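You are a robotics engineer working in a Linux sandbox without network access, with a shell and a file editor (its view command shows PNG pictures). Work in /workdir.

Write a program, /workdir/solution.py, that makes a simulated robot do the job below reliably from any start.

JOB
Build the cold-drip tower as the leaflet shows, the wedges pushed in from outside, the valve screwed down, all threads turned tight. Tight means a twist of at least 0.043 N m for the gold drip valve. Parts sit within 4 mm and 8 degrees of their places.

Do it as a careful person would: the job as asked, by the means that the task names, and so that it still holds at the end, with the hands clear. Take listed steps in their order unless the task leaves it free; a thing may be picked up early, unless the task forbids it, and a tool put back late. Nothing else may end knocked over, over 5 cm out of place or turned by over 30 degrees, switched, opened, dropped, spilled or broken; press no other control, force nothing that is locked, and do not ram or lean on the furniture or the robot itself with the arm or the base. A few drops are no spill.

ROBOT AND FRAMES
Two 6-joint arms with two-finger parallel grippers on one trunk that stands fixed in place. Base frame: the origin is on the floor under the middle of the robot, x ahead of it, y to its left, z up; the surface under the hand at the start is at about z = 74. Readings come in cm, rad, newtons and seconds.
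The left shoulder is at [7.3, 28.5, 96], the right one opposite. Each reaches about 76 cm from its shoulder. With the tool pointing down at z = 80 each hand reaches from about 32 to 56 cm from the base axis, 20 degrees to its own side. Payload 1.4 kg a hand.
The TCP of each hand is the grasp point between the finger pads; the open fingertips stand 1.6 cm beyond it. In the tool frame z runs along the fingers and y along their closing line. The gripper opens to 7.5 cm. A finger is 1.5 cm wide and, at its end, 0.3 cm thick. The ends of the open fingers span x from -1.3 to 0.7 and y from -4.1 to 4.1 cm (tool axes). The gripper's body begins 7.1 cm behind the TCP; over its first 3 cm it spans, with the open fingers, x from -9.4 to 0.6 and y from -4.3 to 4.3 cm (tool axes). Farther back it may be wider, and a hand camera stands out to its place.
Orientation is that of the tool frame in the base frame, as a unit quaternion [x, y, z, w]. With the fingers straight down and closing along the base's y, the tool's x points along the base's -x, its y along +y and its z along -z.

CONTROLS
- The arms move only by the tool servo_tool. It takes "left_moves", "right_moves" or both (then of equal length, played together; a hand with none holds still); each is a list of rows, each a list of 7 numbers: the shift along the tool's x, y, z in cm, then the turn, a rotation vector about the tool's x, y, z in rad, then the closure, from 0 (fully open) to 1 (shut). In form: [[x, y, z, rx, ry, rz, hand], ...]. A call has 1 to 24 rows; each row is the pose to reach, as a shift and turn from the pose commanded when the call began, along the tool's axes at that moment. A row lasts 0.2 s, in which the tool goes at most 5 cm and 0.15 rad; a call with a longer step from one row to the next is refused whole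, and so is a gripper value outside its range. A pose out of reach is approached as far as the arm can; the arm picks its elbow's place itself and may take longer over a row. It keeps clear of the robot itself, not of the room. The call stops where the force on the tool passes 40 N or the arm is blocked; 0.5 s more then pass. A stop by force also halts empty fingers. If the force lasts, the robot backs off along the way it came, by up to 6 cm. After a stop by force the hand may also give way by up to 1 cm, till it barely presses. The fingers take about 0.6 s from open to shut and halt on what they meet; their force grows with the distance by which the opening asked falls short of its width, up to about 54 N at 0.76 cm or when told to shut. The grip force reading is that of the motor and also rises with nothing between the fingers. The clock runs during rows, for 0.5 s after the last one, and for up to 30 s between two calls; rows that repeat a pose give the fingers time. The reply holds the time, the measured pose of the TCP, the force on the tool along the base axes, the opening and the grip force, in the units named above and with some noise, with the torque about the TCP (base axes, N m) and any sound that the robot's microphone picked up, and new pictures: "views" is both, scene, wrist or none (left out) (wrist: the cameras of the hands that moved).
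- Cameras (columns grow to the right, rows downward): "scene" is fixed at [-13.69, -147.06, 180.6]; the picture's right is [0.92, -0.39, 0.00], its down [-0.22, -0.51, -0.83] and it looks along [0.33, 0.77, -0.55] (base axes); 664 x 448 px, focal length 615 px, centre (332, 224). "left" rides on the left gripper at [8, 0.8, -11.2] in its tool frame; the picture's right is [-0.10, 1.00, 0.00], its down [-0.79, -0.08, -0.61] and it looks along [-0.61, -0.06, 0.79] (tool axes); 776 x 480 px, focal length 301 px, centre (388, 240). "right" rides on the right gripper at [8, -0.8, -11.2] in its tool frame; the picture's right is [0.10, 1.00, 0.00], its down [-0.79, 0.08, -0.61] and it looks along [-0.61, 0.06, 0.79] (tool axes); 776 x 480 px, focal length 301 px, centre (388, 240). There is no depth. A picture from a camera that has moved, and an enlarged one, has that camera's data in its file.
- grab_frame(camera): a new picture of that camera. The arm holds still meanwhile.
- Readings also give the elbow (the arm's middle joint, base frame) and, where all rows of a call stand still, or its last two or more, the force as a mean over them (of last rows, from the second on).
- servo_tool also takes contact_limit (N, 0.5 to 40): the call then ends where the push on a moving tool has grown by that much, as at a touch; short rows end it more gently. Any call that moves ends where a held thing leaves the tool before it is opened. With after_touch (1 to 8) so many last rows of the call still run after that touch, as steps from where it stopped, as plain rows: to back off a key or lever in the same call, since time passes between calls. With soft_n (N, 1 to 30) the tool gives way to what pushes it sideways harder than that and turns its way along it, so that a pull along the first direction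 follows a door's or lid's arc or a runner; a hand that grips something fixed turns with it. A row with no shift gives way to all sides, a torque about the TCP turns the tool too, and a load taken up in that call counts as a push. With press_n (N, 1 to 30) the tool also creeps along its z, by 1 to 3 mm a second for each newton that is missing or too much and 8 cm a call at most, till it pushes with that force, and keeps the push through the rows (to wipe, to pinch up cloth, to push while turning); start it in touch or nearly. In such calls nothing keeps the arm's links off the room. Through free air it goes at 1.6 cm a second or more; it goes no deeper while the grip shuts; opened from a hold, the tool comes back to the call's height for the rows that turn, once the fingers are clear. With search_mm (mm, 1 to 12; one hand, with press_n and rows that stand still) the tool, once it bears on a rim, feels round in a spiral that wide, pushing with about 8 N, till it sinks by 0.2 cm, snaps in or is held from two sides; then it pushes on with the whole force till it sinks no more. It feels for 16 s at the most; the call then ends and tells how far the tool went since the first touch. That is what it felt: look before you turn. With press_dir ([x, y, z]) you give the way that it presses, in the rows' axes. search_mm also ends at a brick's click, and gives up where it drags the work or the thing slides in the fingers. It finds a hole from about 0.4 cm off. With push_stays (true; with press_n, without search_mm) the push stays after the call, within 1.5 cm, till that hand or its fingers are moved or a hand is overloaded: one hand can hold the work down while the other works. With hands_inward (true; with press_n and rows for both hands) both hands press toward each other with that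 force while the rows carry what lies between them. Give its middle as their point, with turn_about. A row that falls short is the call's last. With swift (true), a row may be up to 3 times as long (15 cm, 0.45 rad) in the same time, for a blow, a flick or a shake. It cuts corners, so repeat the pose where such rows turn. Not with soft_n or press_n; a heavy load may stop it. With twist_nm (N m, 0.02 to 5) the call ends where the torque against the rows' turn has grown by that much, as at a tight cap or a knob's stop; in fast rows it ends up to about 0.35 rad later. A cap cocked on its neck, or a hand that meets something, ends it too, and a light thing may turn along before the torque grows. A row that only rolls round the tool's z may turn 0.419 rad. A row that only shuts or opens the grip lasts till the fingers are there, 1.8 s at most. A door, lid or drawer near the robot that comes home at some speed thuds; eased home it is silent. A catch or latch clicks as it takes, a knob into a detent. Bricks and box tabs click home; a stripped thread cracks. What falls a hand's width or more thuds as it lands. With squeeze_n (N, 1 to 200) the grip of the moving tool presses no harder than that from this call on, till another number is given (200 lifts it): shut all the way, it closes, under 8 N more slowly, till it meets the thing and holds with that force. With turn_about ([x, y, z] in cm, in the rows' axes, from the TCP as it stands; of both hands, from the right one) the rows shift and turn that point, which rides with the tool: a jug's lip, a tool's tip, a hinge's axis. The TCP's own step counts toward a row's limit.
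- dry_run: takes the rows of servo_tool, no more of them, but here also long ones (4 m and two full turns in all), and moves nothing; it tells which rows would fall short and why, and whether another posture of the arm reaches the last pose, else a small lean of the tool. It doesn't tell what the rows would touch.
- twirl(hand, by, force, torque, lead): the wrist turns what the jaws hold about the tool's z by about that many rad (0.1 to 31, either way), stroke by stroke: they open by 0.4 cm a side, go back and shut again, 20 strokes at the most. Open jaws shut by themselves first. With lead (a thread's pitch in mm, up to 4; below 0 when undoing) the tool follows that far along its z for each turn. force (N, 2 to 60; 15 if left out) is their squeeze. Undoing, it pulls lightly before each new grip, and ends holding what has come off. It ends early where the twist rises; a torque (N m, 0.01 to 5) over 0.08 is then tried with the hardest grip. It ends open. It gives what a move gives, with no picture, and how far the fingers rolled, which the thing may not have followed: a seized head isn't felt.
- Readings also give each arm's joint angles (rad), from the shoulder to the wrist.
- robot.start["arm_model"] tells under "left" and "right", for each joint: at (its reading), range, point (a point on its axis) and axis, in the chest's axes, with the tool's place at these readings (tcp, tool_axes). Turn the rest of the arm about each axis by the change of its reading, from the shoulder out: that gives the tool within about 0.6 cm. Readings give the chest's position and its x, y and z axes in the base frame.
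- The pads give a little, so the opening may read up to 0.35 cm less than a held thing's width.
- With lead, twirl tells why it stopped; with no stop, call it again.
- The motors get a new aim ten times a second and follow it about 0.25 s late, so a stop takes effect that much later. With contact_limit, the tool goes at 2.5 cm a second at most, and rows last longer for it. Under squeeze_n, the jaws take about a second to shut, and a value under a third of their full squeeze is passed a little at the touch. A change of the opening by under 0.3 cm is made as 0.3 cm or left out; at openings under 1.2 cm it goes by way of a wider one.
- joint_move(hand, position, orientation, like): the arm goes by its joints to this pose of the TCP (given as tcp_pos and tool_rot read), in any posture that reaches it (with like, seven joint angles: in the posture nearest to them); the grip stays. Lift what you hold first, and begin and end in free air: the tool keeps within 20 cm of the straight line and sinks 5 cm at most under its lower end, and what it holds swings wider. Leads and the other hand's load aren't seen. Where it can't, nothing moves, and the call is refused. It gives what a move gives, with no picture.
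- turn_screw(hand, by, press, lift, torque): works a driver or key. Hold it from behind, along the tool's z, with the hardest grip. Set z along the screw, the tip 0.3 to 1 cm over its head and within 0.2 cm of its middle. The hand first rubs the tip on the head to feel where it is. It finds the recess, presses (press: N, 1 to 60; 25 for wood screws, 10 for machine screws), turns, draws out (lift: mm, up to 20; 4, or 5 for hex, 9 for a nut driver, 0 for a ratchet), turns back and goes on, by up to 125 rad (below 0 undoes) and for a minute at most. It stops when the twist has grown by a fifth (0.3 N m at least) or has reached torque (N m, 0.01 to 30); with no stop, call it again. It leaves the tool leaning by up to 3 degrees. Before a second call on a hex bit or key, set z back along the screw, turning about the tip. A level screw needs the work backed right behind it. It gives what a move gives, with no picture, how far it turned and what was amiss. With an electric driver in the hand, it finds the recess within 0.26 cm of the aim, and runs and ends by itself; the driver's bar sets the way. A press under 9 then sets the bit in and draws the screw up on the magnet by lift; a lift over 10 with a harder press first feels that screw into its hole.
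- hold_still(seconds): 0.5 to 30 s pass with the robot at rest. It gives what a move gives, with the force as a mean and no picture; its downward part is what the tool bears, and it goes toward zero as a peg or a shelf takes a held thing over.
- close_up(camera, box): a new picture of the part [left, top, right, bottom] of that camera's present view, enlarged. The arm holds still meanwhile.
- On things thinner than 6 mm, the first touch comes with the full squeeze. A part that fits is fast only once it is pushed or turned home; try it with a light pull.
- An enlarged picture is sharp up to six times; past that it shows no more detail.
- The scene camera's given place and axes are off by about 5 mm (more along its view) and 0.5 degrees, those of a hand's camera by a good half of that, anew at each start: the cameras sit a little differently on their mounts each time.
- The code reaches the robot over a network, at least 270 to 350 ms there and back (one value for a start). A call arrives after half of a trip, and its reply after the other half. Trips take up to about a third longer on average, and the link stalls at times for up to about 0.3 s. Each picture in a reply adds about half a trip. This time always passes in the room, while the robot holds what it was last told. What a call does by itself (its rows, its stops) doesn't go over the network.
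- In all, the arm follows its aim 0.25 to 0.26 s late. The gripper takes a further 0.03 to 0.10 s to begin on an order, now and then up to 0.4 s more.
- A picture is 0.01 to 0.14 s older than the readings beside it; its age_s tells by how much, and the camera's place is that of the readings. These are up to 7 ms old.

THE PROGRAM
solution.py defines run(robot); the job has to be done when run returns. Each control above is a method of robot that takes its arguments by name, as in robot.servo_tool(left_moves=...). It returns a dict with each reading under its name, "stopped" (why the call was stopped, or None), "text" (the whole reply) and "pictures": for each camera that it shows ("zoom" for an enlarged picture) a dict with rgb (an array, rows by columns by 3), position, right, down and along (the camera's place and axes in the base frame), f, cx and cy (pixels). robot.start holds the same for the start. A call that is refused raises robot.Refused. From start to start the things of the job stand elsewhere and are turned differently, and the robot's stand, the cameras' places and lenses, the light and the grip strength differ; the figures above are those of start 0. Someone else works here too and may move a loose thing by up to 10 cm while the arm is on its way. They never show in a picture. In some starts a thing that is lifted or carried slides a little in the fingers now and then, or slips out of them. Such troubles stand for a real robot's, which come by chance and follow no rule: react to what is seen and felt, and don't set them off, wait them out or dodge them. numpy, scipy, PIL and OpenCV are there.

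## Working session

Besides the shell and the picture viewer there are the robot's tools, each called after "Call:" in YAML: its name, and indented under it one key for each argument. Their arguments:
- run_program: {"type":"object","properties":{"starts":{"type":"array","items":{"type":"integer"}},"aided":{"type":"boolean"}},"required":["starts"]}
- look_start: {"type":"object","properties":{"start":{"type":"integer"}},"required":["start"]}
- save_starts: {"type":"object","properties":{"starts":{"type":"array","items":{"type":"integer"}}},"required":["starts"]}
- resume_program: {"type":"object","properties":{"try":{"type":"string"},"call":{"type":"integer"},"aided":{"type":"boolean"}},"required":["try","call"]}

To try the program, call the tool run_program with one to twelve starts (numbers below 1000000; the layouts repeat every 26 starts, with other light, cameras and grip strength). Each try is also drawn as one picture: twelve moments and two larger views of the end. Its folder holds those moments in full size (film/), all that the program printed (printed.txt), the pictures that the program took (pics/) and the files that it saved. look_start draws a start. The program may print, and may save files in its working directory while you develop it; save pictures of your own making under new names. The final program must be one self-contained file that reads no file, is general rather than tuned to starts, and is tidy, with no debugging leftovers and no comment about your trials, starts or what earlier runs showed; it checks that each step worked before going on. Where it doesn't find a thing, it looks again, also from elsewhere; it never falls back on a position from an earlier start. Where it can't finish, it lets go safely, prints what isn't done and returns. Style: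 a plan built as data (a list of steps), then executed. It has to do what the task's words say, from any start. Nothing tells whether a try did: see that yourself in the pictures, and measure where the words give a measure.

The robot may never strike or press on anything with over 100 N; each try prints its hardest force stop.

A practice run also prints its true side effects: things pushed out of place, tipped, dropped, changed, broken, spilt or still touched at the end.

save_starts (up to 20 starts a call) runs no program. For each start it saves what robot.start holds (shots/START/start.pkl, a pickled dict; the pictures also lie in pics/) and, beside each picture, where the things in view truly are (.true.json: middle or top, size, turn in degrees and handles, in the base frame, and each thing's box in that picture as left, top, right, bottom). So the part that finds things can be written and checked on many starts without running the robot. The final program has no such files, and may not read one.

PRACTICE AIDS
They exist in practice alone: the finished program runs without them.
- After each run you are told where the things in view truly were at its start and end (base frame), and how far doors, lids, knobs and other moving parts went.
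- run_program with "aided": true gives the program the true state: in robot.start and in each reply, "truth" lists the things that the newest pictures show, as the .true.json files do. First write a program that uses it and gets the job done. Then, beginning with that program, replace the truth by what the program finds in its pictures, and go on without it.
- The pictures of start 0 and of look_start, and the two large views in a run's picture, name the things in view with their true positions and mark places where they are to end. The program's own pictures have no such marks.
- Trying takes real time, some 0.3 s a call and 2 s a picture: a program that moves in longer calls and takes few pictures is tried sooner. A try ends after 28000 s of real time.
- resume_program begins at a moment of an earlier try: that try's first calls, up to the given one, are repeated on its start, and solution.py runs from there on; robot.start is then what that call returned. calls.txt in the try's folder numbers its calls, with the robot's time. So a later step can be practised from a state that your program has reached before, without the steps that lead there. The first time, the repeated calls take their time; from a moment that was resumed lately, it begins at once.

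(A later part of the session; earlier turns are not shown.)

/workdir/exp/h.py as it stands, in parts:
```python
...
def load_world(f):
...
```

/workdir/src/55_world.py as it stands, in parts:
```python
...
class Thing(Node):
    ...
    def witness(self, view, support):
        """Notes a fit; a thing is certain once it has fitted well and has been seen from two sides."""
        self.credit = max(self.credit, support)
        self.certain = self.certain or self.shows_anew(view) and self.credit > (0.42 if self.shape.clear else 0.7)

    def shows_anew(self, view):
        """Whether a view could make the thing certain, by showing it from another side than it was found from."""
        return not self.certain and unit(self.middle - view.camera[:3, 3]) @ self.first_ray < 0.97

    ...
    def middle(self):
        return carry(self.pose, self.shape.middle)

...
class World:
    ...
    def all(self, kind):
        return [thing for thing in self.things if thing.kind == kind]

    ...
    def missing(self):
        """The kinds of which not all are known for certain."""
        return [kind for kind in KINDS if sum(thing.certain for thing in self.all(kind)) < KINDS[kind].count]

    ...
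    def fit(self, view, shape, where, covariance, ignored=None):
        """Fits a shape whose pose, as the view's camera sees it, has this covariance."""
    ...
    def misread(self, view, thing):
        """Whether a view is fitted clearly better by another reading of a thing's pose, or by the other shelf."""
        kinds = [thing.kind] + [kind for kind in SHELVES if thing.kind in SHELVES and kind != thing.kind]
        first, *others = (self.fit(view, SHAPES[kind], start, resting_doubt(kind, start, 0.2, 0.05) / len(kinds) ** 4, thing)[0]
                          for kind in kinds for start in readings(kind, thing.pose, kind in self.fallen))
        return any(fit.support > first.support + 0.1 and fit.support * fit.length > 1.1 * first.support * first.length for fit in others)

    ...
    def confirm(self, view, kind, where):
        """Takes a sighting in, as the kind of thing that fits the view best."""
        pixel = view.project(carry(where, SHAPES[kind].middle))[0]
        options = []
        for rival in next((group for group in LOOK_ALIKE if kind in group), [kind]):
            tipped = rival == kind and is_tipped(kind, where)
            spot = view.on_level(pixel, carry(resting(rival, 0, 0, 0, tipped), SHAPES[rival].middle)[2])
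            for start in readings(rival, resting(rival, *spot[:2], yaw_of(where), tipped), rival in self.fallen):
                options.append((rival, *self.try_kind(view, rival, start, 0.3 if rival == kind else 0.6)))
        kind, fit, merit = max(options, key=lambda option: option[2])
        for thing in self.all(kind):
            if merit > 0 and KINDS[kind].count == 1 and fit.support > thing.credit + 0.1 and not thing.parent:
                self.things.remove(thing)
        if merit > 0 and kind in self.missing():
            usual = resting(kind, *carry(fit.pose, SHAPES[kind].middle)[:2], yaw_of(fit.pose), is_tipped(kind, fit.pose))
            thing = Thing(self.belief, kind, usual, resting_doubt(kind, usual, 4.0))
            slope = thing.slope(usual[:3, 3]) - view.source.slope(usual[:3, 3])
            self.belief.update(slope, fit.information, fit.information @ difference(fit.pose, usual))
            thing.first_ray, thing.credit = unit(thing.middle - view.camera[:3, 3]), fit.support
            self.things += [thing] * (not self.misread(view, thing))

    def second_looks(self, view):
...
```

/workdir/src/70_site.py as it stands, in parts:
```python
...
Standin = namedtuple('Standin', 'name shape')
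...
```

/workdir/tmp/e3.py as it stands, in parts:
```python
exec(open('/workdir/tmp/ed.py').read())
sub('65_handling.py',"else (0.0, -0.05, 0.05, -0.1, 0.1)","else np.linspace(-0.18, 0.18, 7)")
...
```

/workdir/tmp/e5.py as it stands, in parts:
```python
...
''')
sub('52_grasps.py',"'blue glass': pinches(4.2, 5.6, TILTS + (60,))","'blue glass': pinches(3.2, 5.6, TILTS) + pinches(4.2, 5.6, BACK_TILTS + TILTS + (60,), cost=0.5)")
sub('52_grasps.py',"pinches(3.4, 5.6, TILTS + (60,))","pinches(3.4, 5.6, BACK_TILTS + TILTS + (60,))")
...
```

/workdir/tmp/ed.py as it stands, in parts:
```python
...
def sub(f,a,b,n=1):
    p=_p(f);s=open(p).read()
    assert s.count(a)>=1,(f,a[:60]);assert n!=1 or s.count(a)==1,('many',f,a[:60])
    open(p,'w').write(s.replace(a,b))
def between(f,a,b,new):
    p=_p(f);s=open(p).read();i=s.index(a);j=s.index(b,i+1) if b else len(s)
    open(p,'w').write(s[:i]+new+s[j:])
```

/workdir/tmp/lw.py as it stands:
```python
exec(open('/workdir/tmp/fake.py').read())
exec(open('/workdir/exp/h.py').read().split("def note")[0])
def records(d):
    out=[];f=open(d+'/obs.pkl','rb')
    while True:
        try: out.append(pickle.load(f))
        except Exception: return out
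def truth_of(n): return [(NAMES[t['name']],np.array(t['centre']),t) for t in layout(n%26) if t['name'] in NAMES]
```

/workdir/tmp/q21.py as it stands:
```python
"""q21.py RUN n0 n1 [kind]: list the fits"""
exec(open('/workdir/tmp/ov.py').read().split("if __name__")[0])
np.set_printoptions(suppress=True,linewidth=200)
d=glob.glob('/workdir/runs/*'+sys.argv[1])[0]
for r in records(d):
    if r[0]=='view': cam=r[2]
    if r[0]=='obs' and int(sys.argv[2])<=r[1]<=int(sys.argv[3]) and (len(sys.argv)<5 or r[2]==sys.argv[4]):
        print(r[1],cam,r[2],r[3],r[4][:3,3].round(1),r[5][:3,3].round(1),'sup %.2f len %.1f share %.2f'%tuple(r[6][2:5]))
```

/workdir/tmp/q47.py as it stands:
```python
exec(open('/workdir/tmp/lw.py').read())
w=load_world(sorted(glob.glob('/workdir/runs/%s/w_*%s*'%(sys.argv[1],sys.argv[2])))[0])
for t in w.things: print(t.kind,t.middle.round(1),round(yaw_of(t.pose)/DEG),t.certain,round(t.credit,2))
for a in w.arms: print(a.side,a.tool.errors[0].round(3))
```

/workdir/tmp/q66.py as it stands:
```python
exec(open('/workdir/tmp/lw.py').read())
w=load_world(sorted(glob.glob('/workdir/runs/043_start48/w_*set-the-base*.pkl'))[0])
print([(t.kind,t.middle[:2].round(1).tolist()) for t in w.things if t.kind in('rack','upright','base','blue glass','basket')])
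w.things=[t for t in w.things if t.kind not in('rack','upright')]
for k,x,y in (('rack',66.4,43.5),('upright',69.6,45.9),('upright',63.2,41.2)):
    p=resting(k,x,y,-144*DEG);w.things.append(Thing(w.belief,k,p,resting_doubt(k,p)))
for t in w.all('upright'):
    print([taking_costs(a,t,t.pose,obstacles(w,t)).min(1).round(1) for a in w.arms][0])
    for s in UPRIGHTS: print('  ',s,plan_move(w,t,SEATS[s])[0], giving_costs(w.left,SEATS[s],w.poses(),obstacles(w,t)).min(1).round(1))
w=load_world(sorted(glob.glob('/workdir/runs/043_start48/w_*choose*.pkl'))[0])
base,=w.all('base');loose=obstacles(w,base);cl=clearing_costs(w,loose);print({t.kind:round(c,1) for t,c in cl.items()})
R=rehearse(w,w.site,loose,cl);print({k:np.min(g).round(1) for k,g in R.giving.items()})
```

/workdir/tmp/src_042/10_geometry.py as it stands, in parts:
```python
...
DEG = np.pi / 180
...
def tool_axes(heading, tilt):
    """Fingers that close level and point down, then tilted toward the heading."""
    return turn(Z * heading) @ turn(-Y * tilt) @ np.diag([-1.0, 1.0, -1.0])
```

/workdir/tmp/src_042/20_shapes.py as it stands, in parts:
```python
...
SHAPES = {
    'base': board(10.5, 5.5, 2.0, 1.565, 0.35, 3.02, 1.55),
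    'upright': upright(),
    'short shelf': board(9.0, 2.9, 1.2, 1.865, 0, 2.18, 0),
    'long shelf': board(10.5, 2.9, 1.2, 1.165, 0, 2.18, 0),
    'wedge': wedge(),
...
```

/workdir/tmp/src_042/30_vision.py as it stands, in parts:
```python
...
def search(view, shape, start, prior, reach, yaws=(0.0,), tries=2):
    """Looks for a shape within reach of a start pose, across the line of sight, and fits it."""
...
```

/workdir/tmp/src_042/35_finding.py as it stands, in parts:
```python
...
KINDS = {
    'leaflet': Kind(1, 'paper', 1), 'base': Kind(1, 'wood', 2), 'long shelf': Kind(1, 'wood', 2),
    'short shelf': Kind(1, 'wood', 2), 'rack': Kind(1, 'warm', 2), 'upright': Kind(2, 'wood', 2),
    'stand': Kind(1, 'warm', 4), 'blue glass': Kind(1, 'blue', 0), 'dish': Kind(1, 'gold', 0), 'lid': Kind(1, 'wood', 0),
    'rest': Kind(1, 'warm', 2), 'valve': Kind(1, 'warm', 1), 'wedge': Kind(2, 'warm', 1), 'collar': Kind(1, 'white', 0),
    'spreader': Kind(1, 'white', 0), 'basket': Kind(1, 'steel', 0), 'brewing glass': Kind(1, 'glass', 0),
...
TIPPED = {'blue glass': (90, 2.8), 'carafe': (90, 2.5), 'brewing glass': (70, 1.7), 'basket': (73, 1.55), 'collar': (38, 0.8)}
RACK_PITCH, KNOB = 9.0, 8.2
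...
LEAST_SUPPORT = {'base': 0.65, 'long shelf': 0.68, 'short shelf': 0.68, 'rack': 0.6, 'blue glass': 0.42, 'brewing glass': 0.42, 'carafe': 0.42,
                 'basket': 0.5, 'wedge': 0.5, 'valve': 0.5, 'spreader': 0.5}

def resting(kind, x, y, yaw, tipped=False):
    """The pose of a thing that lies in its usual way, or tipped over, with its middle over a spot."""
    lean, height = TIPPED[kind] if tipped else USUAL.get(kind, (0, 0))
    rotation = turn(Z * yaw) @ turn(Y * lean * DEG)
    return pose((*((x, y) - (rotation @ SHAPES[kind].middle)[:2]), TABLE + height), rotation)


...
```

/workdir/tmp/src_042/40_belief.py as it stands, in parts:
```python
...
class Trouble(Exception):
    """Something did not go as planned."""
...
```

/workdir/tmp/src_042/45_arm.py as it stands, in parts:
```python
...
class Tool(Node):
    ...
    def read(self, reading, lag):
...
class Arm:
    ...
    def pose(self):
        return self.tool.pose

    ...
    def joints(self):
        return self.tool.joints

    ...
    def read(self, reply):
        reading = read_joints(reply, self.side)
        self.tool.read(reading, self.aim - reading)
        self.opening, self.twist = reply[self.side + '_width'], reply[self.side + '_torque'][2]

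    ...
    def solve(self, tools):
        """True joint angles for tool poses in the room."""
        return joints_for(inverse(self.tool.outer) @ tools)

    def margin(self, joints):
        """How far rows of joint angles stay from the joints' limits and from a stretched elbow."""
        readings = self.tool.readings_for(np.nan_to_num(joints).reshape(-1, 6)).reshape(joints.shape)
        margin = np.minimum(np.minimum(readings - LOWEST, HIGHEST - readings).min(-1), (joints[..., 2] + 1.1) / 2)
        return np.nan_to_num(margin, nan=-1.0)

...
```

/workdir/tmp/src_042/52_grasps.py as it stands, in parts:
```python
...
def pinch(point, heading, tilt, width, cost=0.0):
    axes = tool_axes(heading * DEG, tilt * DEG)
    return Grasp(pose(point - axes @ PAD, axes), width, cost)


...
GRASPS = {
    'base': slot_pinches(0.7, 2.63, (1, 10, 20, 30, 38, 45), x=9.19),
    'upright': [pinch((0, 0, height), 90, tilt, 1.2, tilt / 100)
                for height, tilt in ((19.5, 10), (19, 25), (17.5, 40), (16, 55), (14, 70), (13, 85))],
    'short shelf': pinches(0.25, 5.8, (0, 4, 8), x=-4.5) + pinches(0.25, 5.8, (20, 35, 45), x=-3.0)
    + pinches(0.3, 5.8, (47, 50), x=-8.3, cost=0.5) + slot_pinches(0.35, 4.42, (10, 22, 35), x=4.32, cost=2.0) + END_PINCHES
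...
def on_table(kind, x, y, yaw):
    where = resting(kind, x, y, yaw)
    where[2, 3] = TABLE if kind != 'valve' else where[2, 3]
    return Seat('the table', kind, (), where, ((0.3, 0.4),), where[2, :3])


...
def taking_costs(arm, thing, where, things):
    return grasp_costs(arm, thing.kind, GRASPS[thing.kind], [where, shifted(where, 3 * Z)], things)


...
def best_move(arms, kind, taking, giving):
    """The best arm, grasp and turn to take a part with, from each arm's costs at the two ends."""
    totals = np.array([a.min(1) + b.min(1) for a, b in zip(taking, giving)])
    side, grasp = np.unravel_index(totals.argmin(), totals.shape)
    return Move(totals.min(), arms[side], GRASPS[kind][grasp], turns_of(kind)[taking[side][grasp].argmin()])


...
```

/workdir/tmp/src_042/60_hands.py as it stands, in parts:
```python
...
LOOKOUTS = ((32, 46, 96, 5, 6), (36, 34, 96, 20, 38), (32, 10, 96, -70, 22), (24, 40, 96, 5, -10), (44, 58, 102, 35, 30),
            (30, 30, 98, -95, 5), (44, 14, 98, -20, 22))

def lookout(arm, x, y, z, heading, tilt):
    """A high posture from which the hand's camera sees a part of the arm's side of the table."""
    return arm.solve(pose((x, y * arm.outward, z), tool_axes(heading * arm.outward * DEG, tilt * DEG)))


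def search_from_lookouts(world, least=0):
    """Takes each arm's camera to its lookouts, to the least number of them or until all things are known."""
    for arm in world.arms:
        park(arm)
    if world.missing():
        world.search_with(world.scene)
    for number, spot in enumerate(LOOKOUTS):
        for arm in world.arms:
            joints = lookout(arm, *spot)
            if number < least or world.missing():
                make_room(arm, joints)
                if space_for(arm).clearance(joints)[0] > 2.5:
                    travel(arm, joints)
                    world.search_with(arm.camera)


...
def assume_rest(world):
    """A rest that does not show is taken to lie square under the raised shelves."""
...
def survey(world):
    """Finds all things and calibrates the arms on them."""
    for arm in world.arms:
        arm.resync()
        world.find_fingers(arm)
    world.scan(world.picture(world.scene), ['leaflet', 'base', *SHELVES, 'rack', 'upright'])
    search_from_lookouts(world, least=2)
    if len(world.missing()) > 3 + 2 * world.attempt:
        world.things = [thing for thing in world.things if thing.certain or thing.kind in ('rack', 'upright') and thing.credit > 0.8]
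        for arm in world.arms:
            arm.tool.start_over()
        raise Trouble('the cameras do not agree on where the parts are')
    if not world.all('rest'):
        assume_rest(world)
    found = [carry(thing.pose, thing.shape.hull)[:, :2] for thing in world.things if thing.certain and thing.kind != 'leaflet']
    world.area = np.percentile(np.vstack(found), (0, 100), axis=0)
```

```bash
cd /workdir && grep -n -i -A12 "def upright" src/20_shapes.py; grep -n "SHOULDER" src/20_shapes.py | head -3; python3 tmp/q47.py 043_start48 look-over | cut -c1-600; sed -n '1,/SNAP look/p' runs/043_start48/log.txt | cut -c1-200 | head -24; python3 tmp/q21.py 043_start48 0 700 rack | head -8;python3 tmp/q21.py 043_start48 0 700 upright | head -5
```

```text
145:def upright():
146-    t, chamfer = 0.6, 0.2
147-    stages = [(1.5, 0.0, 1.6), (2.5, 1.6, LOWER_SHOULDER), (1.8, LOWER_SHOULDER, UPPER_SHOULDER), (1.1, UPPER_SHOULDER, 23.8)]
148-    lines = post_lines(-t, t, 1.5, chamfer, 1.6) + frame_lines(-t + chamfer, t - chamfer, 1.5 - chamfer, 0)
149-    lines += post_lines(-t, t, 2.5, 1.6, LOWER_SHOULDER) + frame_lines(-t, t, 2.5, 1.6)
150-    lines += post_lines(-t, t, 1.8, LOWER_SHOULDER, UPPER_SHOULDER - chamfer) + post_lines(-t, t, 1.1, UPPER_SHOULDER, 23.8 - chamfer)
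151-    lines += frame_lines(-t + chamfer, t - chamfer, 1.1 - chamfer, 23.8)
152-    for side in (-1, 1):
153-        lines += [((-t, side * 2.5, LOWER_SHOULDER), (t, side * 2.5, LOWER_SHOULDER))]
154-        lines += [((x, side * 1.8, LOWER_SHOULDER), (x, side * 2.5, LOWER_SHOULDER)) for x in (-t, t)]
155-        lines += [((chamfer - t, side * (1.8 - chamfer), UPPER_SHOULDER), (t - chamfer, side * (1.8 - chamfer), UPPER_SHOULDER))]
156-        lines += loop([(side * t, y, z) for y, z in ((-0.44, 21.88), (0.44, 21.88), (0.44, 22.76), (-0.44, 22.76))])
157-    boxes = [box(-t, t, y, z0, z1 - chamfer * (z1 > 20)) for y, z0, z1 in stages]
147:    stages = [(1.5, 0.0, 1.6), (2.5, 1.6, LOWER_SHOULDER), (1.8, LOWER_SHOULDER, UPPER_SHOULDER), (1.1, UPPER_SHOULDER, 23.8)]
149:    lines += post_lines(-t, t, 2.5, 1.6, LOWER_SHOULDER) + frame_lines(-t, t, 2.5, 1.6)
150:    lines += post_lines(-t, t, 1.8, LOWER_SHOULDER, UPPER_SHOULDER - chamfer) + post_lines(-t, t, 1.1, UPPER_SHOULDER, 23.8 - chamfer)
base [52.3  4.7 75. ] 88 True 0.96
stand [ 59.7 -34.   78.1] 0 True 0.97
dish [ 41.8 -45.1  74.7] 0 True 0.95
collar [ 42.1 -31.1  74.9] 0 True 0.93
lid [ 67.7 -44.6  74.9] 0 True 0.82
blue glass [66.  16.3 77.8] 0 True 0.64
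valve [ 51.2 -33.9  74.9] -86 True 0.9
basket [ 81.6 -17.2  76.3] 0 True 0.77
brewing glass [64.1 -0.2 76.7] 0 True 0.51
carafe [ 49.2 -14.2  77.1] 0 True 0.84
short shelf [37.6 34.5 75.7] 94 True 0.88
long shelf [49.9 34.  75.8] 99 True 0.96
rack [77.8  0.4 75. ] 90 True 0.72
rest [45.4 33.3 74.6] 9 True 0.96
wedge [39.9  6.8 74.9] -36 True 0.91
wedge [38.2 21.4 74.9] 144 True 0.98
leaflet [ 36.  -22.8  87.3] -1 True 0.6
spreader [40.9 -5.1 75. ] 0 False 0.9
left [ 0.012  0.004 -0.001  0.02  -0.056 -0.051]
right [-0.002  0.023 -0.004  0.033  0.    -0.007]
   0    0.0 STEP look over the table
  57   21.6   searched scene [ -38. -176.  200.] missing ['leaflet', 'base', 'long shelf', 'short shelf', 'rack', 'upright', 'stand', 'blue glass', 'dish', 'lid', 'rest', 'valve', 'wedge', 'collar', '
  93   66.6   searched left [ 24.  48. 106.] missing ['leaflet', 'long shelf', 'short shelf', 'rack', 'upright', 'stand', 'blue glass', 'dish', 'lid', 'rest', 'valve', 'wedge', 'collar', 'spreader', '
 106  104.6   searched right [ 24. -46. 106.] missing ['long shelf', 'short shelf', 'upright', 'blue glass', 'rest', 'wedge', 'spreader', 'carafe'] unsure 
 127  119.2   searched left [23. 31. 99.] missing ['short shelf', 'upright', 'wedge', 'spreader', 'carafe'] unsure [('carafe', [49.0, -14.0]), ('short shelf', [38.0, 35.0]), ('wedge', [40.0, 7.0]), ('
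 141  141.0   searched left [ 29.  22. 103.] missing ['short shelf', 'upright', 'wedge', 'spreader'] unsure [('short shelf', [38.0, 35.0]), ('wedge', [38.0, 22.0]), ('spreader', [41.0, -5.0])]
 153  166.9   searched right [ 29. -21. 103.] missing ['upright', 'spreader'] unsure [('spreader', [41.0, -5.0])]
 163  179.7   searched left [ 18.  41. 108.] missing ['upright', 'spreader'] unsure [('spreader', [41.0, -5.0])]
 174  191.0   searched right [ 18. -40. 108.] missing ['upright', 'spreader'] unsure [('spreader', [41.0, -5.0])]
 178  199.7   searched left [ 33.  52. 108.] missing ['upright', 'spreader'] unsure [('spreader', [41.0, -5.0])]
 182  205.1   searched right [ 34. -52. 107.] missing ['upright', 'spreader'] unsure [('spreader', [41.0, -5.0])]
 189  215.0   searched left [ 32.  39. 109.] missing ['upright', 'spreader'] unsure [('spreader', [41.0, -5.0])]
 197  228.9   searched right [ 32. -39. 108.] missing ['upright', 'spreader'] unsure [('spreader', [41.0, -5.0])]
 206  236.2   searched left [ 33.  19. 105.] missing ['upright', 'spreader'] unsure [('spreader', [41.0, -5.0])]
 209  249.4 SNAP look over the table cpu 65
95 right rack True [ 23.9 -45.6 106.7] [78.1  0.9 74. ] sup 0.72 len 48.9 share 0.66
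108 left rack False [22.7 30.6 99.5] [78.   0.8 74. ] sup 0.49 len 72.2 share 1.01
129 left rack False [ 28.9  21.6 103.3] [77.9  0.7 74. ] sup 0.46 len 73.6 share 1.01
146 right rack None [ 29.3 -21.1 103.1] [77.8  0.6 74. ] sup 0.00 len 0.0 share 0.00
166 right rack None [ 18.1 -40.2 108.1] [77.8  0.5 74. ] sup 0.00 len 0.0 share 0.00
185 left rack True [ 31.9  39.1 108.5] [77.8  0.5 74. ] sup 0.53 len 58.1 share 0.82
193 right rack True [ 31.6 -38.7 108.2] [77.9  0.4 74. ] sup 0.58 len 10.6 share 0.00
199 left rack False [ 33.2  19.1 105.3] [77.8  0.5 74. ] sup 0.45 len 69.4 share 1.00
```

```bash
cd /workdir
cat > tmp/q67.py <<'E'
exec(open('/workdir/tmp/lw.py').read())
import collections
L=[];RC=[]
for f in sorted(glob.glob('/workdir/runs/0[34]*/w_*look-over*.pkl')):
    r=f.split('/')[3]
    if int(r[:3])<35: continue
    w=load_world(f);T=truth_of(int(r.split('start')[1]));bad=[]
    for t in w.things:
        c=[np.linalg.norm((p-t.middle)[:2]) for k,p,_ in T if k==t.kind]
        if c and min(c)>4: bad.append((t.kind,t.middle[:2].round().tolist(),t.certain,round(t.credit,2)))
        if t.kind=='leaflet': L.append((int(r.split('start')[1])%26,int(t.middle[0]),int(t.middle[1]),int(t.credit*100)))
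        if t.kind=='rack': RC.append(int(t.credit*100))
    un=[k for k in KINDS if len(w.all(k))<KINDS[k].count]
    if bad or un: print(r,'FALSE',bad,'unseen',un)
print(sorted(L));print(sorted(RC))
E
python3 tmp/q67.py | sed 's/np.float64//g;s/np.True_/T/g;s/np.False_/F/g;s/, /,/g'; grep -n "'leaflet'" src/*.py | cut -c1-170
```

```text
035_start9 FALSE [('wedge',[18.0,10.0],T,(0.9))] unseen []
036_start35 FALSE [('wedge',[18.0,10.0],T,(0.96))] unseen []
036_start9 FALSE [('wedge',[18.0,10.0],T,(0.87))] unseen []
038_start35 FALSE [('wedge',[18.0,10.0],T,(0.97))] unseen []
038_start9 FALSE [('wedge',[18.0,10.0],T,(0.87))] unseen []
039_start29 FALSE [('short shelf',[36.0,16.0],T,(0.73))] unseen ['long shelf']
039_start35 FALSE [('wedge',[18.0,10.0],T,(0.96))] unseen []
040_start35 FALSE [('wedge',[18.0,10.0],T,(0.96))] unseen []
040_start61 FALSE [('wedge',[17.0,10.0],T,(0.88))] unseen []
040_start63 FALSE [('valve',[27.0,45.0],False,(0.53)),('valve',[41.0,53.0],False,(0.53)),('valve',[27.0,32.0],False,(0.53))] unseen []
041_start23 FALSE [('wedge',[46.0,4.0],False,(0.54)),('wedge',[32.0,-9.0],False,(0.68)),('wedge',[37.0,9.0],False,(0.7)),('wedge',[27.0,8.0],False,(0.6))] unseen ['upright']
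041_start35 FALSE [('wedge',[18.0,10.0],T,(0.95))] unseen []
041_start61 FALSE [('wedge',[17.0,10.0],T,(0.9))] unseen []
043_start47 FALSE [] unseen ['collar','brewing glass']
043_start48 FALSE [] unseen ['upright']
[(0,73,-16,97),(0,73,-16,100),(1,71,-14,67),(1,71,-14,97),(2,76,0,98),(2,77,0,96),(2,77,0,96),(3,68,-15,100),(3,69,-15,100),(3,70,-16,81),(3,70,-16,81),(4,72,-8,98),(4,72,-8,98),(5,75,-27,57),(5,75,-26,99),(6,82,1,99),(6,82,1,100),(7,77,-13,67),(8,82,1,99),(8,83,0,100),(8,83,0,100),(9,66,0,97),(9,67,-1,99),(9,67,-1,99),(9,67,-1,99),(9,67,-1,100),(9,67,-1,100),(9,67,-1,100),(9,67,-1,100),(9,67,-1,100),(9,67,0,97),(10,69,-14,100),(10,73,-11,79),(11,77,0,100),(11,77,0,100),(11,77,0,100),(11,77,0,100),(11,77,0,100),(11,80,2,88),(12,76,9,94),(13,71,-24,99),(14,73,7,98),(14,73,8,91),(15,78,9,100),(15,78,9,100),(16,75,-6,98),(16,78,-3,86),(17,67,-13,97),(17,67,-13,97),(17,72,-29,69),(18,71,-15,96),(18,71,-14,100),(19,70,-11,87),(19,71,-13,83),(20,77,-6,100),(20,77,-6,100),(20,78,-6,96),(21,66,-12,95),(21,66,-12,95),(21,69,-11,85),(22,36,-22,60),(22,78,12,95),(22,78,12,96),(23,73,-16,100),(23,74,-15,96),(23,74,-14,96),(24,67,0,97),(24,67,1,99),(24,67,1,99),(25,76,-10,100),(25,77,-10,96)]
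[72,77,78,79,86,96,96,96,96,96,97,97,97,97,97,98,98,98,98,98,98,98,98,98,98,98,98,98,98,98,99,99,99,99,99,99,99,99,99,99,99,99,99,99,99,99,100,100,100,100,100,100,100,100,100,100,100,100,100,100,100,100,100,100,100,100,100,100,100,100,100,100,100,100]
src/20_shapes.py:208:    'leaflet': Shape([box(0, 0.3, 21.0, 0, 29.7)], lines=loop([(0, -21.0, 0), (0, 21.0, 0), (0, 21.0, 29.7), (0, -21.0, 29.7)])),
src/35_finding.py:8:    'leaflet': Kind(1, 'paper', 1), 'base': Kind(1, 'wood', 2), 'long shelf': Kind(1, 'wood', 2),
src/35_finding.py:19:USUAL = {'valve': (84, 0.48), 'leaflet': (31.5, 0), 'upright': (0, 0.4), 'short shelf': (0, 0.7), 'long shelf': (0, 0.7)}
src/35_finding.py:42:    rise, lean = {'valve': (0.04, 0.07), 'leaflet': (1.5, 0.05), 'upright': (0.03, 0.006), 'short shelf': (0.6, 0.1),
src/35_finding.py:122:    yaws = np.arange(-3, 4) * 0.05 if kind == 'leaflet' else np.arange(16) * np.pi / 8 if tipped else yaws
src/55_world.py:24:        self.first_ray, self.credit, self.certain = None, 0.0, kind == 'leaflet'
src/55_world.py:214:        plain = [thing for thing in self.things if not thing.shape.clear and thing.kind != 'leaflet' and thing not in besides]
src/60_hands.py:102:    world.scan(world.picture(world.scene), ['leaflet', 'base', *SHELVES, 'rack', 'upright'])
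src/60_hands.py:111:    found = [carry(thing.pose, thing.shape.hull)[:, :2] for thing in world.things if thing.certain and thing.kind != 'leaflet']
src/65_handling.py:86:        if thing is part or thing.parent or thing.kind in ('leaflet', 'rest') or missed_in_vain or not thing.certain:
```

```bash
cd /workdir && grep -E "searched|STEP collar|TROUBLE" runs/043_start47/log.txt | cut -c1-230 | sed "s/'//g" | head -24; python3 tmp/q47.py 043_start47 look-over | grep -v True; for k in collar "brewing glass"; do python3 tmp/q21.py 043_start47 0 240 "$k" | head -4; done
```

```text
  53   20.0   searched scene [ -7. -77. 143.] missing [base, long shelf, short shelf, rack, upright, stand, blue glass, dish, lid, rest, valve, wedge, collar, spreader, basket, brewing glass, caraf
  75   60.9   searched left [ 23.  46. 106.] missing [base, short shelf, stand, blue glass, dish, lid, valve, wedge, collar, spreader, basket, brewing glass, carafe] unsure 
 105   84.9   searched right [ 23. -46. 106.] missing [base, short shelf, blue glass, dish, lid, valve, wedge, collar, spreader, basket, brewing glass, carafe] unsure 
 136  116.3   searched left [ 23.  30. 100.] missing [base, short shelf, blue glass, dish, lid, valve, wedge, collar, spreader, basket, brewing glass, carafe] unsure 
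 146  149.9   searched right [ 23. -30. 100.] missing [base, short shelf, dish, lid, valve, wedge, collar, basket, brewing glass, carafe] unsure 
 154  164.1   searched left [ 28.  22. 103.] missing [short shelf, dish, valve, wedge, collar, brewing glass] unsure [(dish, [25.0, -48.0])]
 165  184.1   searched right [ 29. -21. 103.] missing [short shelf, dish, valve, wedge, collar, brewing glass] unsure [(dish, [25.0, -48.0]), (wedge, [21.0, 12.0])]
 176  195.2   searched left [ 17.  40. 109.] missing [short shelf, dish, valve, collar, brewing glass] unsure [(dish, [25.0, -48.0]), (short shelf, [22.0, 31.0])]
 189  209.4   searched right [ 18. -40. 109.] missing [short shelf, valve, collar, brewing glass] unsure [(short shelf, [22.0, 31.0]), (valve, [25.0, -33.0])]
 201  223.4   searched left [ 33.  51. 108.] missing [short shelf, valve, collar, brewing glass] unsure [(short shelf, [22.0, 31.0]), (valve, [25.0, -33.0])]
 206  235.9   searched right [ 33. -51. 108.] missing [short shelf, valve, collar, brewing glass] unsure [(short shelf, [22.0, 31.0]), (valve, [25.0, -33.0])]
 215  248.8   searched left [ 32.  39. 108.] missing [valve, collar, brewing glass] unsure [(valve, [25.0, -33.0])]
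 223  262.3   searched right [ 31. -39. 108.] missing [collar, brewing glass] unsure []
 231  271.0   searched right [ 33. -19. 105.] missing [collar, brewing glass] unsure []
 502  755.9 STEP collar
 511  755.9   searched left [30. 24. 92.] missing [collar, brewing glass] unsure []
 519  755.9   searched scene [ -7. -77. 143.] missing [collar, brewing glass] unsure [(collar, [30.0, -38.0])]
 528  792.2 TROUBLE the lid has been moved
 540  805.0   searched right [ 28. -44. 104.] missing [lid, brewing glass] unsure [(brewing glass, [20.0, -40.0])]
 547  805.0   searched scene [ -7. -77. 143.] missing [lid] unsure []
 556  825.8   searched scene [ -7. -77. 143.] missing [lid] unsure []
 564  833.1   searched left [ 22.  46. 106.] missing [lid] unsure []
 574  840.9   searched right [ 23. -46. 106.] missing [lid] unsure [(lid, [52.0, -30.0])]
 581  849.8   searched left [ 23.  30. 100.] missing [lid] unsure [(lid, [52.0, -30.0])]
left [-0.008  0.011 -0.005 -0.008  0.025  0.004]
right [-0.008  0.013 -0.011 -0.048  0.029 -0.069]
```

```bash
cd /workdir && cat > tmp/e4.py <<'E'
exec(open('/workdir/tmp/ed.py').read())
sub('55_world.py',"None, 0.0, kind == 'leaflet'","None, 0.0, False")
sub('55_world.py','''        self.certain = self.certain or self.shows_anew(view) and self.credit > (0.42 if self.shape.clear else 0.7)
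''','''        needed = 0.42 if self.shape.clear else 0.88 if self.kind in ('leaflet', 'rack') else 0.7
        self.certain = self.certain or self.shows_anew(view) and self.credit > needed
''')
sub('55_world.py','''            self.things += [thing] * (not self.misread(view, thing))
''','''            thing.certain = kind == 'leaflet' and fit.support > 0.9
            self.things += [thing] * (not self.misread(view, thing))
            for rack in self.all('rack') if kind == 'upright' and fit.support > 0.75 else ():
                rack.certain = np.linalg.norm((rack.middle - thing.middle)[:2]) < RACK_PITCH
''')
sub('35_finding.py',"'basket': 0.5, 'wedge': 0.5,","'leaflet': 0.66, 'basket': 0.5, 'wedge': 0.5,")
between('60_hands.py','def lookout(arm,','def search_from','''def lookout(arm, spot):
    """A high posture from which the hand's camera sees a part of the arm's side of the table; it varies from attempt to attempt."""
    x, y, z, heading, tilt = spot + bool(arm.world.attempt) * arm.world.random.uniform((-4, -7, 0, -30, -10), (0, 7, 4, 30, 10))
    return arm.solve(pose((x, y * arm.outward, z), tool_axes(heading * arm.outward * DEG, tilt * DEG)))


''')
sub('60_hands.py',"""            joints = lookout(arm, *spot)
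            if number < least or world.missing():""","""            joints = lookout(arm, spot)
            if (number < least or world.missing()) and arm.margin(joints[None])[0] > 0:""")
sub('60_hands.py',"""    if not world.all('rest'):
        assume_rest(world)
""","""    for kind in GRASPS:
        if len(world.all(kind)) < KINDS[kind].count and (world.attempt < 2 or kind in ('base', 'upright')):
            world.things = [thing for thing in world.things if thing.kind != 'rack' or world.all('upright')]
            raise Trouble(f'the {kind} is not to be seen')
    for leaflet in world.all('leaflet'):
        leaflet.certain = True
    if not world.all('rest'):
        assume_rest(world)
""")
sub('52_grasps.py',"""    'upright': [pinch((0, 0, height), 90, tilt, 1.2, tilt / 100)
""","""    'upright': [pinch((0, 0, height), heading, tilt, width, cost + tilt / 100) for heading, width, cost in ((90, 1.2, 0.0), (0, 3.6, 4.0))
""")
E
python3 tmp/e4.py; ./build.sh exp/h.py; python3 tmp/q66.py | sed 's/np.float64//g' | sed -n 2,7p; grep -n -A12 "def solve\|def margin" src/45_arm.py; python3 - <<'E'
exec(open('/workdir/tmp/lw.py').read())
for r in ('043_start47','043_start48','043_start23','041_start20'):
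    w=load_world(sorted(glob.glob('/workdir/runs/%s/w_*look*.pkl'%r))[0])
    print([[round(float(a.margin(lookout(a,s)[None])[0]),2) for s in LOOKOUTS] for a in w.arms])
w.attempt=1;print([[np.mean([a.margin(lookout(a,s)[None])[0]>0 for _ in range(20)]) for s in LOOKOUTS] for a in w.arms])
E
```

```text
[216.6 216.7 216.8 216.9 216.9 217.  218.6 218.7 218.8  45.8 106.8 106.9]
   first upright 48.20068050471974 [1.7 0.2 0.3 0.4 5.6 2.2 9.1 2.5 2.3 2.4 2.4 2.7]
   second upright 48.210523295241764 [  0.2   0.2   0.3   0.4   4.4 217.    2.4   2.3   2.3   2.4   6.9 219. ]
[216.6 216.7 216.8 216.9   0.6   1.  218.6 218.7   2.4   2.4   2.4   2.7]
   first upright 3.209399497166605 [1.7 0.2 0.3 0.4 5.6 2.2 9.1 2.5 2.3 2.4 2.4 2.7]
   second upright 4.652438756833945 [  0.2   0.2   0.3   0.4   4.4 217.    2.4   2.3   2.3   2.4   6.9 219. ]
151:    def solve(self, tools):
152-        """True joint angles for tool poses in the room."""
153-        return joints_for(inverse(self.tool.outer) @ tools)
154-
155:    def margin(self, joints):
156-        """How far rows of joint angles stay from the joints' limits and from a stretched elbow."""
157-        readings = self.tool.readings_for(np.nan_to_num(joints).reshape(-1, 6)).reshape(joints.shape)
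158-        margin = np.minimum(np.minimum(readings - LOWEST, HIGHEST - readings).min(-1), (joints[..., 2] + 1.1) / 2)
159-        return np.nan_to_num(margin, nan=-1.0)
160-
161-    def balls(self, joints, opening=None, load=None):
162-        """Centres, for each row of joint angles, and radii of balls that cover the load, the hand and the links."""
163-        frames = self.tool.outer @ chain(joints)
164-        hand = np.vstack([both_fingers(FINGER_BALLS, self.opening if opening is None else opening), PALM_BALLS])
165-        if load is not None:
166-            hand = np.vstack([np.pad(load, ((0, 0), (0, 1))), hand])
167-        groups = {6: hand, **LINK_BALLS}
[[0.36, 0.79, 0.62, 0.17, 0.33, 0.19, 0.48], [0.32, 0.8, 0.58, 0.13, 0.3, 0.16, 0.46]]
[[0.39, 0.77, 0.65, 0.19, 0.37, 0.22, 0.5], [0.41, 0.75, 0.67, 0.22, 0.36, 0.24, 0.51]]
[[0.34, 0.8, 0.6, 0.15, 0.31, 0.18, 0.47], [0.39, 0.79, 0.64, 0.19, 0.33, 0.22, 0.49]]
[[0.37, 0.82, 0.63, 0.18, 0.29, 0.21, 0.46], [0.42, 0.8, 0.68, 0.23, 0.33, 0.26, 0.48]]
[[np.float64(1.0), np.float64(1.0), np.float64(1.0), np.float64(0.95), np.float64(0.75), np.float64(0.85), np.float64(1.0)], [np.float64(1.0), np.float64(1.0), np.float64(1.0), np.float64(1.0), np.float64(0.9), np.float64(0.9), np.float64(1.0)]]
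```

```bash
cd /workdir && cp runs/043_start46/w_*look-over*.pkl tmp/W/46.pkl; cp runs/043_start21/w_*look-over*.pkl tmp/W/47.pkl; cat tmp/dry.py | cut -c1-260; (timeout 560 python3 tmp/dry.py 46 47 2>&1 | tail -12 | cut -c1-400)
```

```text
"""dry sim: kinematics with friction, synthetic fits, no contacts"""
exec(open('/workdir/tmp/fake.py').read())
exec(open('/workdir/exp/h.py').read())
import copy
class Dry:
    class Refused(Exception):pass
    def __init__(s,w,seed=0):
        s.w=w;s.rng=np.random.default_rng(seed);s.t=0;s.n=0;s.true={t:t.pose for t in w.things};s.low=(9,'')
        s.A={a.side:dict(a=a,aim=a.aim.copy(),q=a.tool.reading.copy(),w=a.opening,off=a.tool.errors[0]+s.rng.normal(size=6)*.004,sh=a.tool.outer,held=None,mount=a.camera.local) for a in w.arms}
    def tool(s,A): return A['sh']@chain(A['q']+A['off']+A['a'].tool.MEANS[1]*Tool.levers(A['q'])[0])[0,6]
    def reply(s):
        r={'stopped':None,'time':s.t}
        for k,A in s.A.items():
            g=1 if k=='right' else -1;raw=A['q']*(g,1,1,1,-g,-g)+np.pi/2*np.array([0,0,1,1,1,0]);r[k+'_joint angles']=np.insert(raw,2,0);r[k+'_width']=A['w'];r[k+'_force']=[0,0,0];r[k+'_torque']=[0,0,0]
        return r
    def joint_move(s,hand,**k): s.A[hand]['aim']=s.A[hand]['q'].copy();s.t+=1;return s.reply()
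    def hold_still(s,seconds): s.t+=seconds;return s.reply()
    def servo_tool(s,left_moves=None,right_moves=None,**k):
        for side,rows in (('left',left_moves),('right',right_moves)):
            if rows is None: continue
            A=s.A[side];T0=chain(A['aim'])[0,6];prev=np.eye(4);band=np.array([6,-.5,6,11.5,12.5,12])*1e-3+Arm.DRAG_PER_LEVER*np.abs(Tool.levers(A['q'])[0]);s.t+=.2*len(rows)+.85;assert len(rows)<=24
            for r in rows:
                M=pose(r[:3],turn(r[3:6]));d=difference(M,prev);prev=M;assert np.linalg.norm(d[:3])<=5 and np.linalg.norm(d[3:])<=.15,d
                A['aim']=joints_for(T0@M);assert np.isfinite(A['aim']).all()
                c=A['aim']-A['a'].friction(A['q']).mean(0);q=np.clip(A['q'],c-band,c+band);A['q']=q+(np.abs(q-A['q'])>1e-4)*s.rng.normal(size=6)*.001*(r is rows[-1] or r is rows[-3])
                if A['held'] and A['held'][0] not in s.w.placed.values(): s.true[A['held'][0]]=s.tool(A)@A['held'][1]
            c=rows[-1][6];T=s.tool(A)
            if A['a'].push and A['held'] and abs(rows[-1][5])>.3: V=A['held'][0];s.true[V]=shifted(s.true[V],-.033*Z*((inverse(s.true[s.w.placed['lid']])@s.true[V])[2,3]>-5.25));A['held']=(V,inverse(T)@s.true[V])
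            if (A['a'].push or c==1 and T[2,3]<77 and 'T' in A and abs((T-A['T'])[2,3])<0.5 and np.linalg.norm((T-A['T'])[:2,3])>2.5) and not A['held']:
                t=min(s.true,key=lambda t:np.linalg.norm(carry(s.true[t],t.shape.middle)-(A.get('T',T))[:3,3]));s.true[t]=shifted(s.true[t],(T-A['T'])[:3,3]*(1,1,0))
            A['T']=T
            if c<1 or not A['held'] and 'squeeze_n' not in k: A['w']=7.5*(1-c);A['held']=None
            elif not A['held'] and k.get('squeeze_n')==40:
                A['w']=3.1
                for n,t in s.w.placed.items():
                    if t.kind=='wedge': s.true[t]=seat_pose(SEATS[n],{a:s.true[b] for a,b in s.w.placed.items()}) if 0 else s.true[t]@pose(X*(Seating(A['a'],t,SEATS[n]).out()))
            elif not A['held']:
                t=min(s.true,key=lambda t:t.shape.distance(carry(inverse(s.true[t])@T,PAD[None]))[0]+9*(t.kind not in GRASPS));A['held']=(t,inverse(T)@s.true[t]);A['w']=min(GRASPS[t.kind],key=lambda g:np.abs(g.tool[2,3]-(inverse(s.true[t])@T)[2,3])).width-.1
        return s.reply()
    def pic(s,camera,box=None):
        s.t+=.45;s.n+=1;cam=s.w.scene if camera=='scene' else s.A[camera]['a'].camera;p=dict(cam.lens);H,W=p['rgb'].shape[:2]
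        if camera!='scene':
            A=s.A[camera];C=A['a'].nominal_shoulder@chain(A['q'])[0,6]@A['a'].nominal_mount;p.update(position=C[:3,3],right=C[:3,0],down=C[:3,1],along=C[:3,2])
        if box: z=W/(box[2]-box[0]);p.update(f=p['f']*z,cx=(p['cx']-box[0])*z,cy=(p['cy']-box[1])*z)
        return p
    def grab_frame(s,camera): return {'pictures':{camera:s.pic(camera)}}
    def close_up(s,camera,box): return {'pictures':{'zoom':s.pic(camera,box)}}
def dry_fit(w,view,shape,where,cov,thing=None):
    R=w.robot;view.camera=view.source.pose;view.solids=[(t.shape,t.pose) for t in w.things if t is not thing];prior=np.linalg.inv(cov+1e-8*np.eye(6))
    A=R.A.get(view.source.name);C=R.tool(A)@A['mount'] if A else view.camera;seen=view.camera@inverse(C)@R.true[thing]
    if shape.round: seen=seen@turns_of(thing.kind)[0]@flat_pose(0,0,yaw_of(inverse(seen)@where),0)
    else: seen=min(seen@turns_of(thing.kind),key=lambda p:np.linalg.norm(difference(p,where)))
    P,T,L=view.edges(shape,where)
    if len(P)<10: f=Fit(where,np.zeros((6,6)),0,0,0)
    else:
        S=view.normals(shape,where,P,T)[2];ppc=view.focal/np.linalg.norm(carry(where,shape.middle)-view.camera[:3,3]);I=size_aside(S.T@S*min(1,25/len(P))/(.2+(.025*ppc)**2))
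        f=Fit(nudged(where,np.linalg.solve(I+prior,I@difference(seen,where))),I,.9,L,(len(P)>=20)*L/view.whole_length(shape,where))
    _S['fit']=f;_S['cov']=cov;return f,prior
World.fit=dry_fit;World.search_with=lambda w,c:None
def dry(n,only=None,log=None):
    w=load_world('/workdir/tmp/W/%s.pkl'%n);w.placed={};w.last_seen={}
    if not w.all('rest'): assume_rest(w)
    for a in w.arms: a.hold=None
    R=w.robot=Dry(w);_S.update(log=open('/workdir/tmp/dry%s.txt'%n,'w'),n=0);globals()['snapshot']=lambda w,tag:note('SNAP',tag,'cpu %.0f'%time.process_time());t0=time.time();bad=[]
    for i,st in enumerate(PLAN):
        if i and (only is None or i in only):
            if not carry_out(w,st): bad.append(st.name);break
    return '%s: robot %.0fs pics %d cpu %.0fs %s'%(n,R.t,R.n,time.time()-t0,bad)
if __name__=='__main__':
    from multiprocessing import Pool
    np.set_printoptions(suppress=True,linewidth=200)
    if len(sys.argv)==2: print(dry(sys.argv[1]))
    else:
        with Pool(2) as p:
            for r in p.imap(dry,sys.argv[1:]): print(r,flush=True)
46: robot 1803s pics 589 cpu 168s []
47: robot 1780s pics 588 cpu 251s []
short shelf: the fingers missed the short shelf
short shelf: the fingers missed the short shelf
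short shelf: the fingers missed the short shelf
```

```bash
cd /workdir && cat > tmp/q68.py <<'E'
exec(open('/workdir/tmp/lw.py').read())
w=load_world(sorted(glob.glob('/workdir/runs/043_start63/w_*press-the-second*.pkl'))[0])
rng=np.random.default_rng(0)
for kind in TIPPED:
    R=[]
    for i in range(16):
        p=resting(kind,rng.uniform(28,66),rng.uniform(-50,-20),rng.uniform(0,6.28),True);t=Standin(kind,SHAPES[kind]);T=type('T',(),{'kind':kind})
        taking=[taking_costs(a,T,p,{}) for a in w.arms]
        there=[np.min([taking_costs(a,T,on_table(kind,x,y,0).local,{}) for x,y in ((37,-15),(50,-20),(58,-10),(28,-20),(30,0))],0) for a in w.arms]
        R.append((round(min(np.min(taking),99)),round(min(99,best_move(w.arms,kind,taking,there).cost))))
    print(kind,R)
E
python3 tmp/q68.py; sed -n '/^SHAPES/,$p' src/20_shapes.py | cut -c1-200
```

```text
blue glass [(99, 99), (1, 1), (1, 1), (99, 99), (4, 11), (8, 15), (5, 12), (1, 1), (99, 99), (1, 1), (4, 11), (1, 1), (10, 17), (1, 1), (1, 1), (1, 1)]
carafe [(2, 2), (11, 18), (0, 2), (99, 99), (4, 11), (0, 2), (0, 2), (4, 10), (0, 2), (99, 99), (7, 13), (4, 10), (0, 2), (8, 15), (99, 99), (99, 99)]
brewing glass [(0, 0), (0, 1), (0, 1), (5, 12), (4, 4), (0, 0), (99, 99), (0, 0), (0, 1), (0, 0), (5, 11), (0, 1), (0, 0), (0, 1), (0, 1), (0, 1)]
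basket [(5, 11), (6, 12), (0, 0), (0, 0), (99, 99), (6, 13), (0, 0), (0, 1), (0, 1), (5, 11), (0, 1), (1, 1), (5, 11), (1, 1), (0, 1), (0, 1)]
collar [(0, 1), (0, 1), (2, 2), (0, 0), (0, 0), (0, 0), (0, 0), (0, 0), (99, 99), (0, 1), (0, 0), (0, 1), (0, 0), (0, 0), (0, 0), (99, 99)]
SHAPES = {
    'base': board(10.5, 5.5, 2.0, 1.565, 0.35, 3.02, 1.55),
    'upright': upright(),
    'short shelf': board(9.0, 2.9, 1.2, 1.865, 0, 2.18, 0),
    'long shelf': board(10.5, 2.9, 1.2, 1.165, 0, 2.18, 0),
    'wedge': wedge(),
    'dish': turned([(0, 0), (2.8, 0), (2.9, 0.1), (2.9, 1.48), (2.74, 1.48), (2.66, 0.4), (0, 0.4)], (3, 4, 5)),
    'carafe': turned([(0, 0), (2.26, 0), (2.5, 0.29), (2.5, 4.06), (2.27, 4.54), (1.98, 5.14), (1.7, 5.44), (1.7, 6.2), (1.44, 6.2),
                      (1.44, 5.44), (2.3, 4.0), (2.3, 0.4), (0, 0.4)], (7, 8), clear=True),
    'collar': turned([(1.0, 0), (1.3, 0), (1.35, 0.8), (2.4, 0.86), (2.4, 1.9), (2.3, 1.9), (0.98, 1.1)], (4, 6)),
    'brewing glass': turned(glass(5.3), (1, 3, 5, 6, 8, 9), clear=True),
    'basket': turned([(0, 0), (1.6, 0), (1.6, 2.8), (2.2, 2.8), (2.45, 3.1), (2.45, 3.84), (2.8, 3.84), (2.8, 4.7), (2.76, 4.7),
                      (2.76, 4.05), (2.3, 4.05), (2.38, 3.3), (1.51, 2.91), (1.51, 0.3), (0, 0.3)], (7, 10, 11, 12, 13)),
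    'spreader': turned([(0, 0), (2.45, 0), (2.45, 0.3), (0.6, 0.3), (0.6, 0.8), (0.78, 0.9), (0.78, 1.8), (0.55, 2.0), (0, 2.0)], (2,)),
    'blue glass': turned(glass(7.5), (1, 3, 5, 6), clear=True),
    'lid': turned([(0.48, 0), (2.45, 0), (2.47, 0.72), (2.8, 0.72), (2.8, 1.63), (2.68, 1.75), (0.54, 1.75), (0.48, 1.65)], (4, 6)),
    'valve': turned([(0, 0), (0.15, 0), (0.3, 0.74), (0.3, 7.0), (0.87, 7.0), (0.87, 7.6), (1.3, 7.6), (1.3, 8.72), (0.9, 8.9), (0, 8.9)],
                    (4, 6, 7)),
    'rack': Shape([box(-7.5, 7.5, 4.0, 0, 1.95)], lines=box_lines(-7.5, 7.5, 4.0, 0, 1.95)),
    'rest': shelf_rest(),
    'leaflet': Shape([box(0, 0.3, 21.0, 0, 29.7)], lines=loop([(0, -21.0, 0), (0, 21.0, 0), (0, 21.0, 29.7), (0, -21.0, 29.7)])),
    'stand': Shape([box(-2.8, 2.8, 2.8, 0, 0.9), box(-1.29, 1.29, 1.29, 0.9, 8.15)], rings=[(0.4, 8.15)],
                   lines=box_lines(-2.8, 2.8, 2.8, 0, 0.9) + box_lines(-1.29, 1.29, 1.29, 0.9, 8.15)),
}
```

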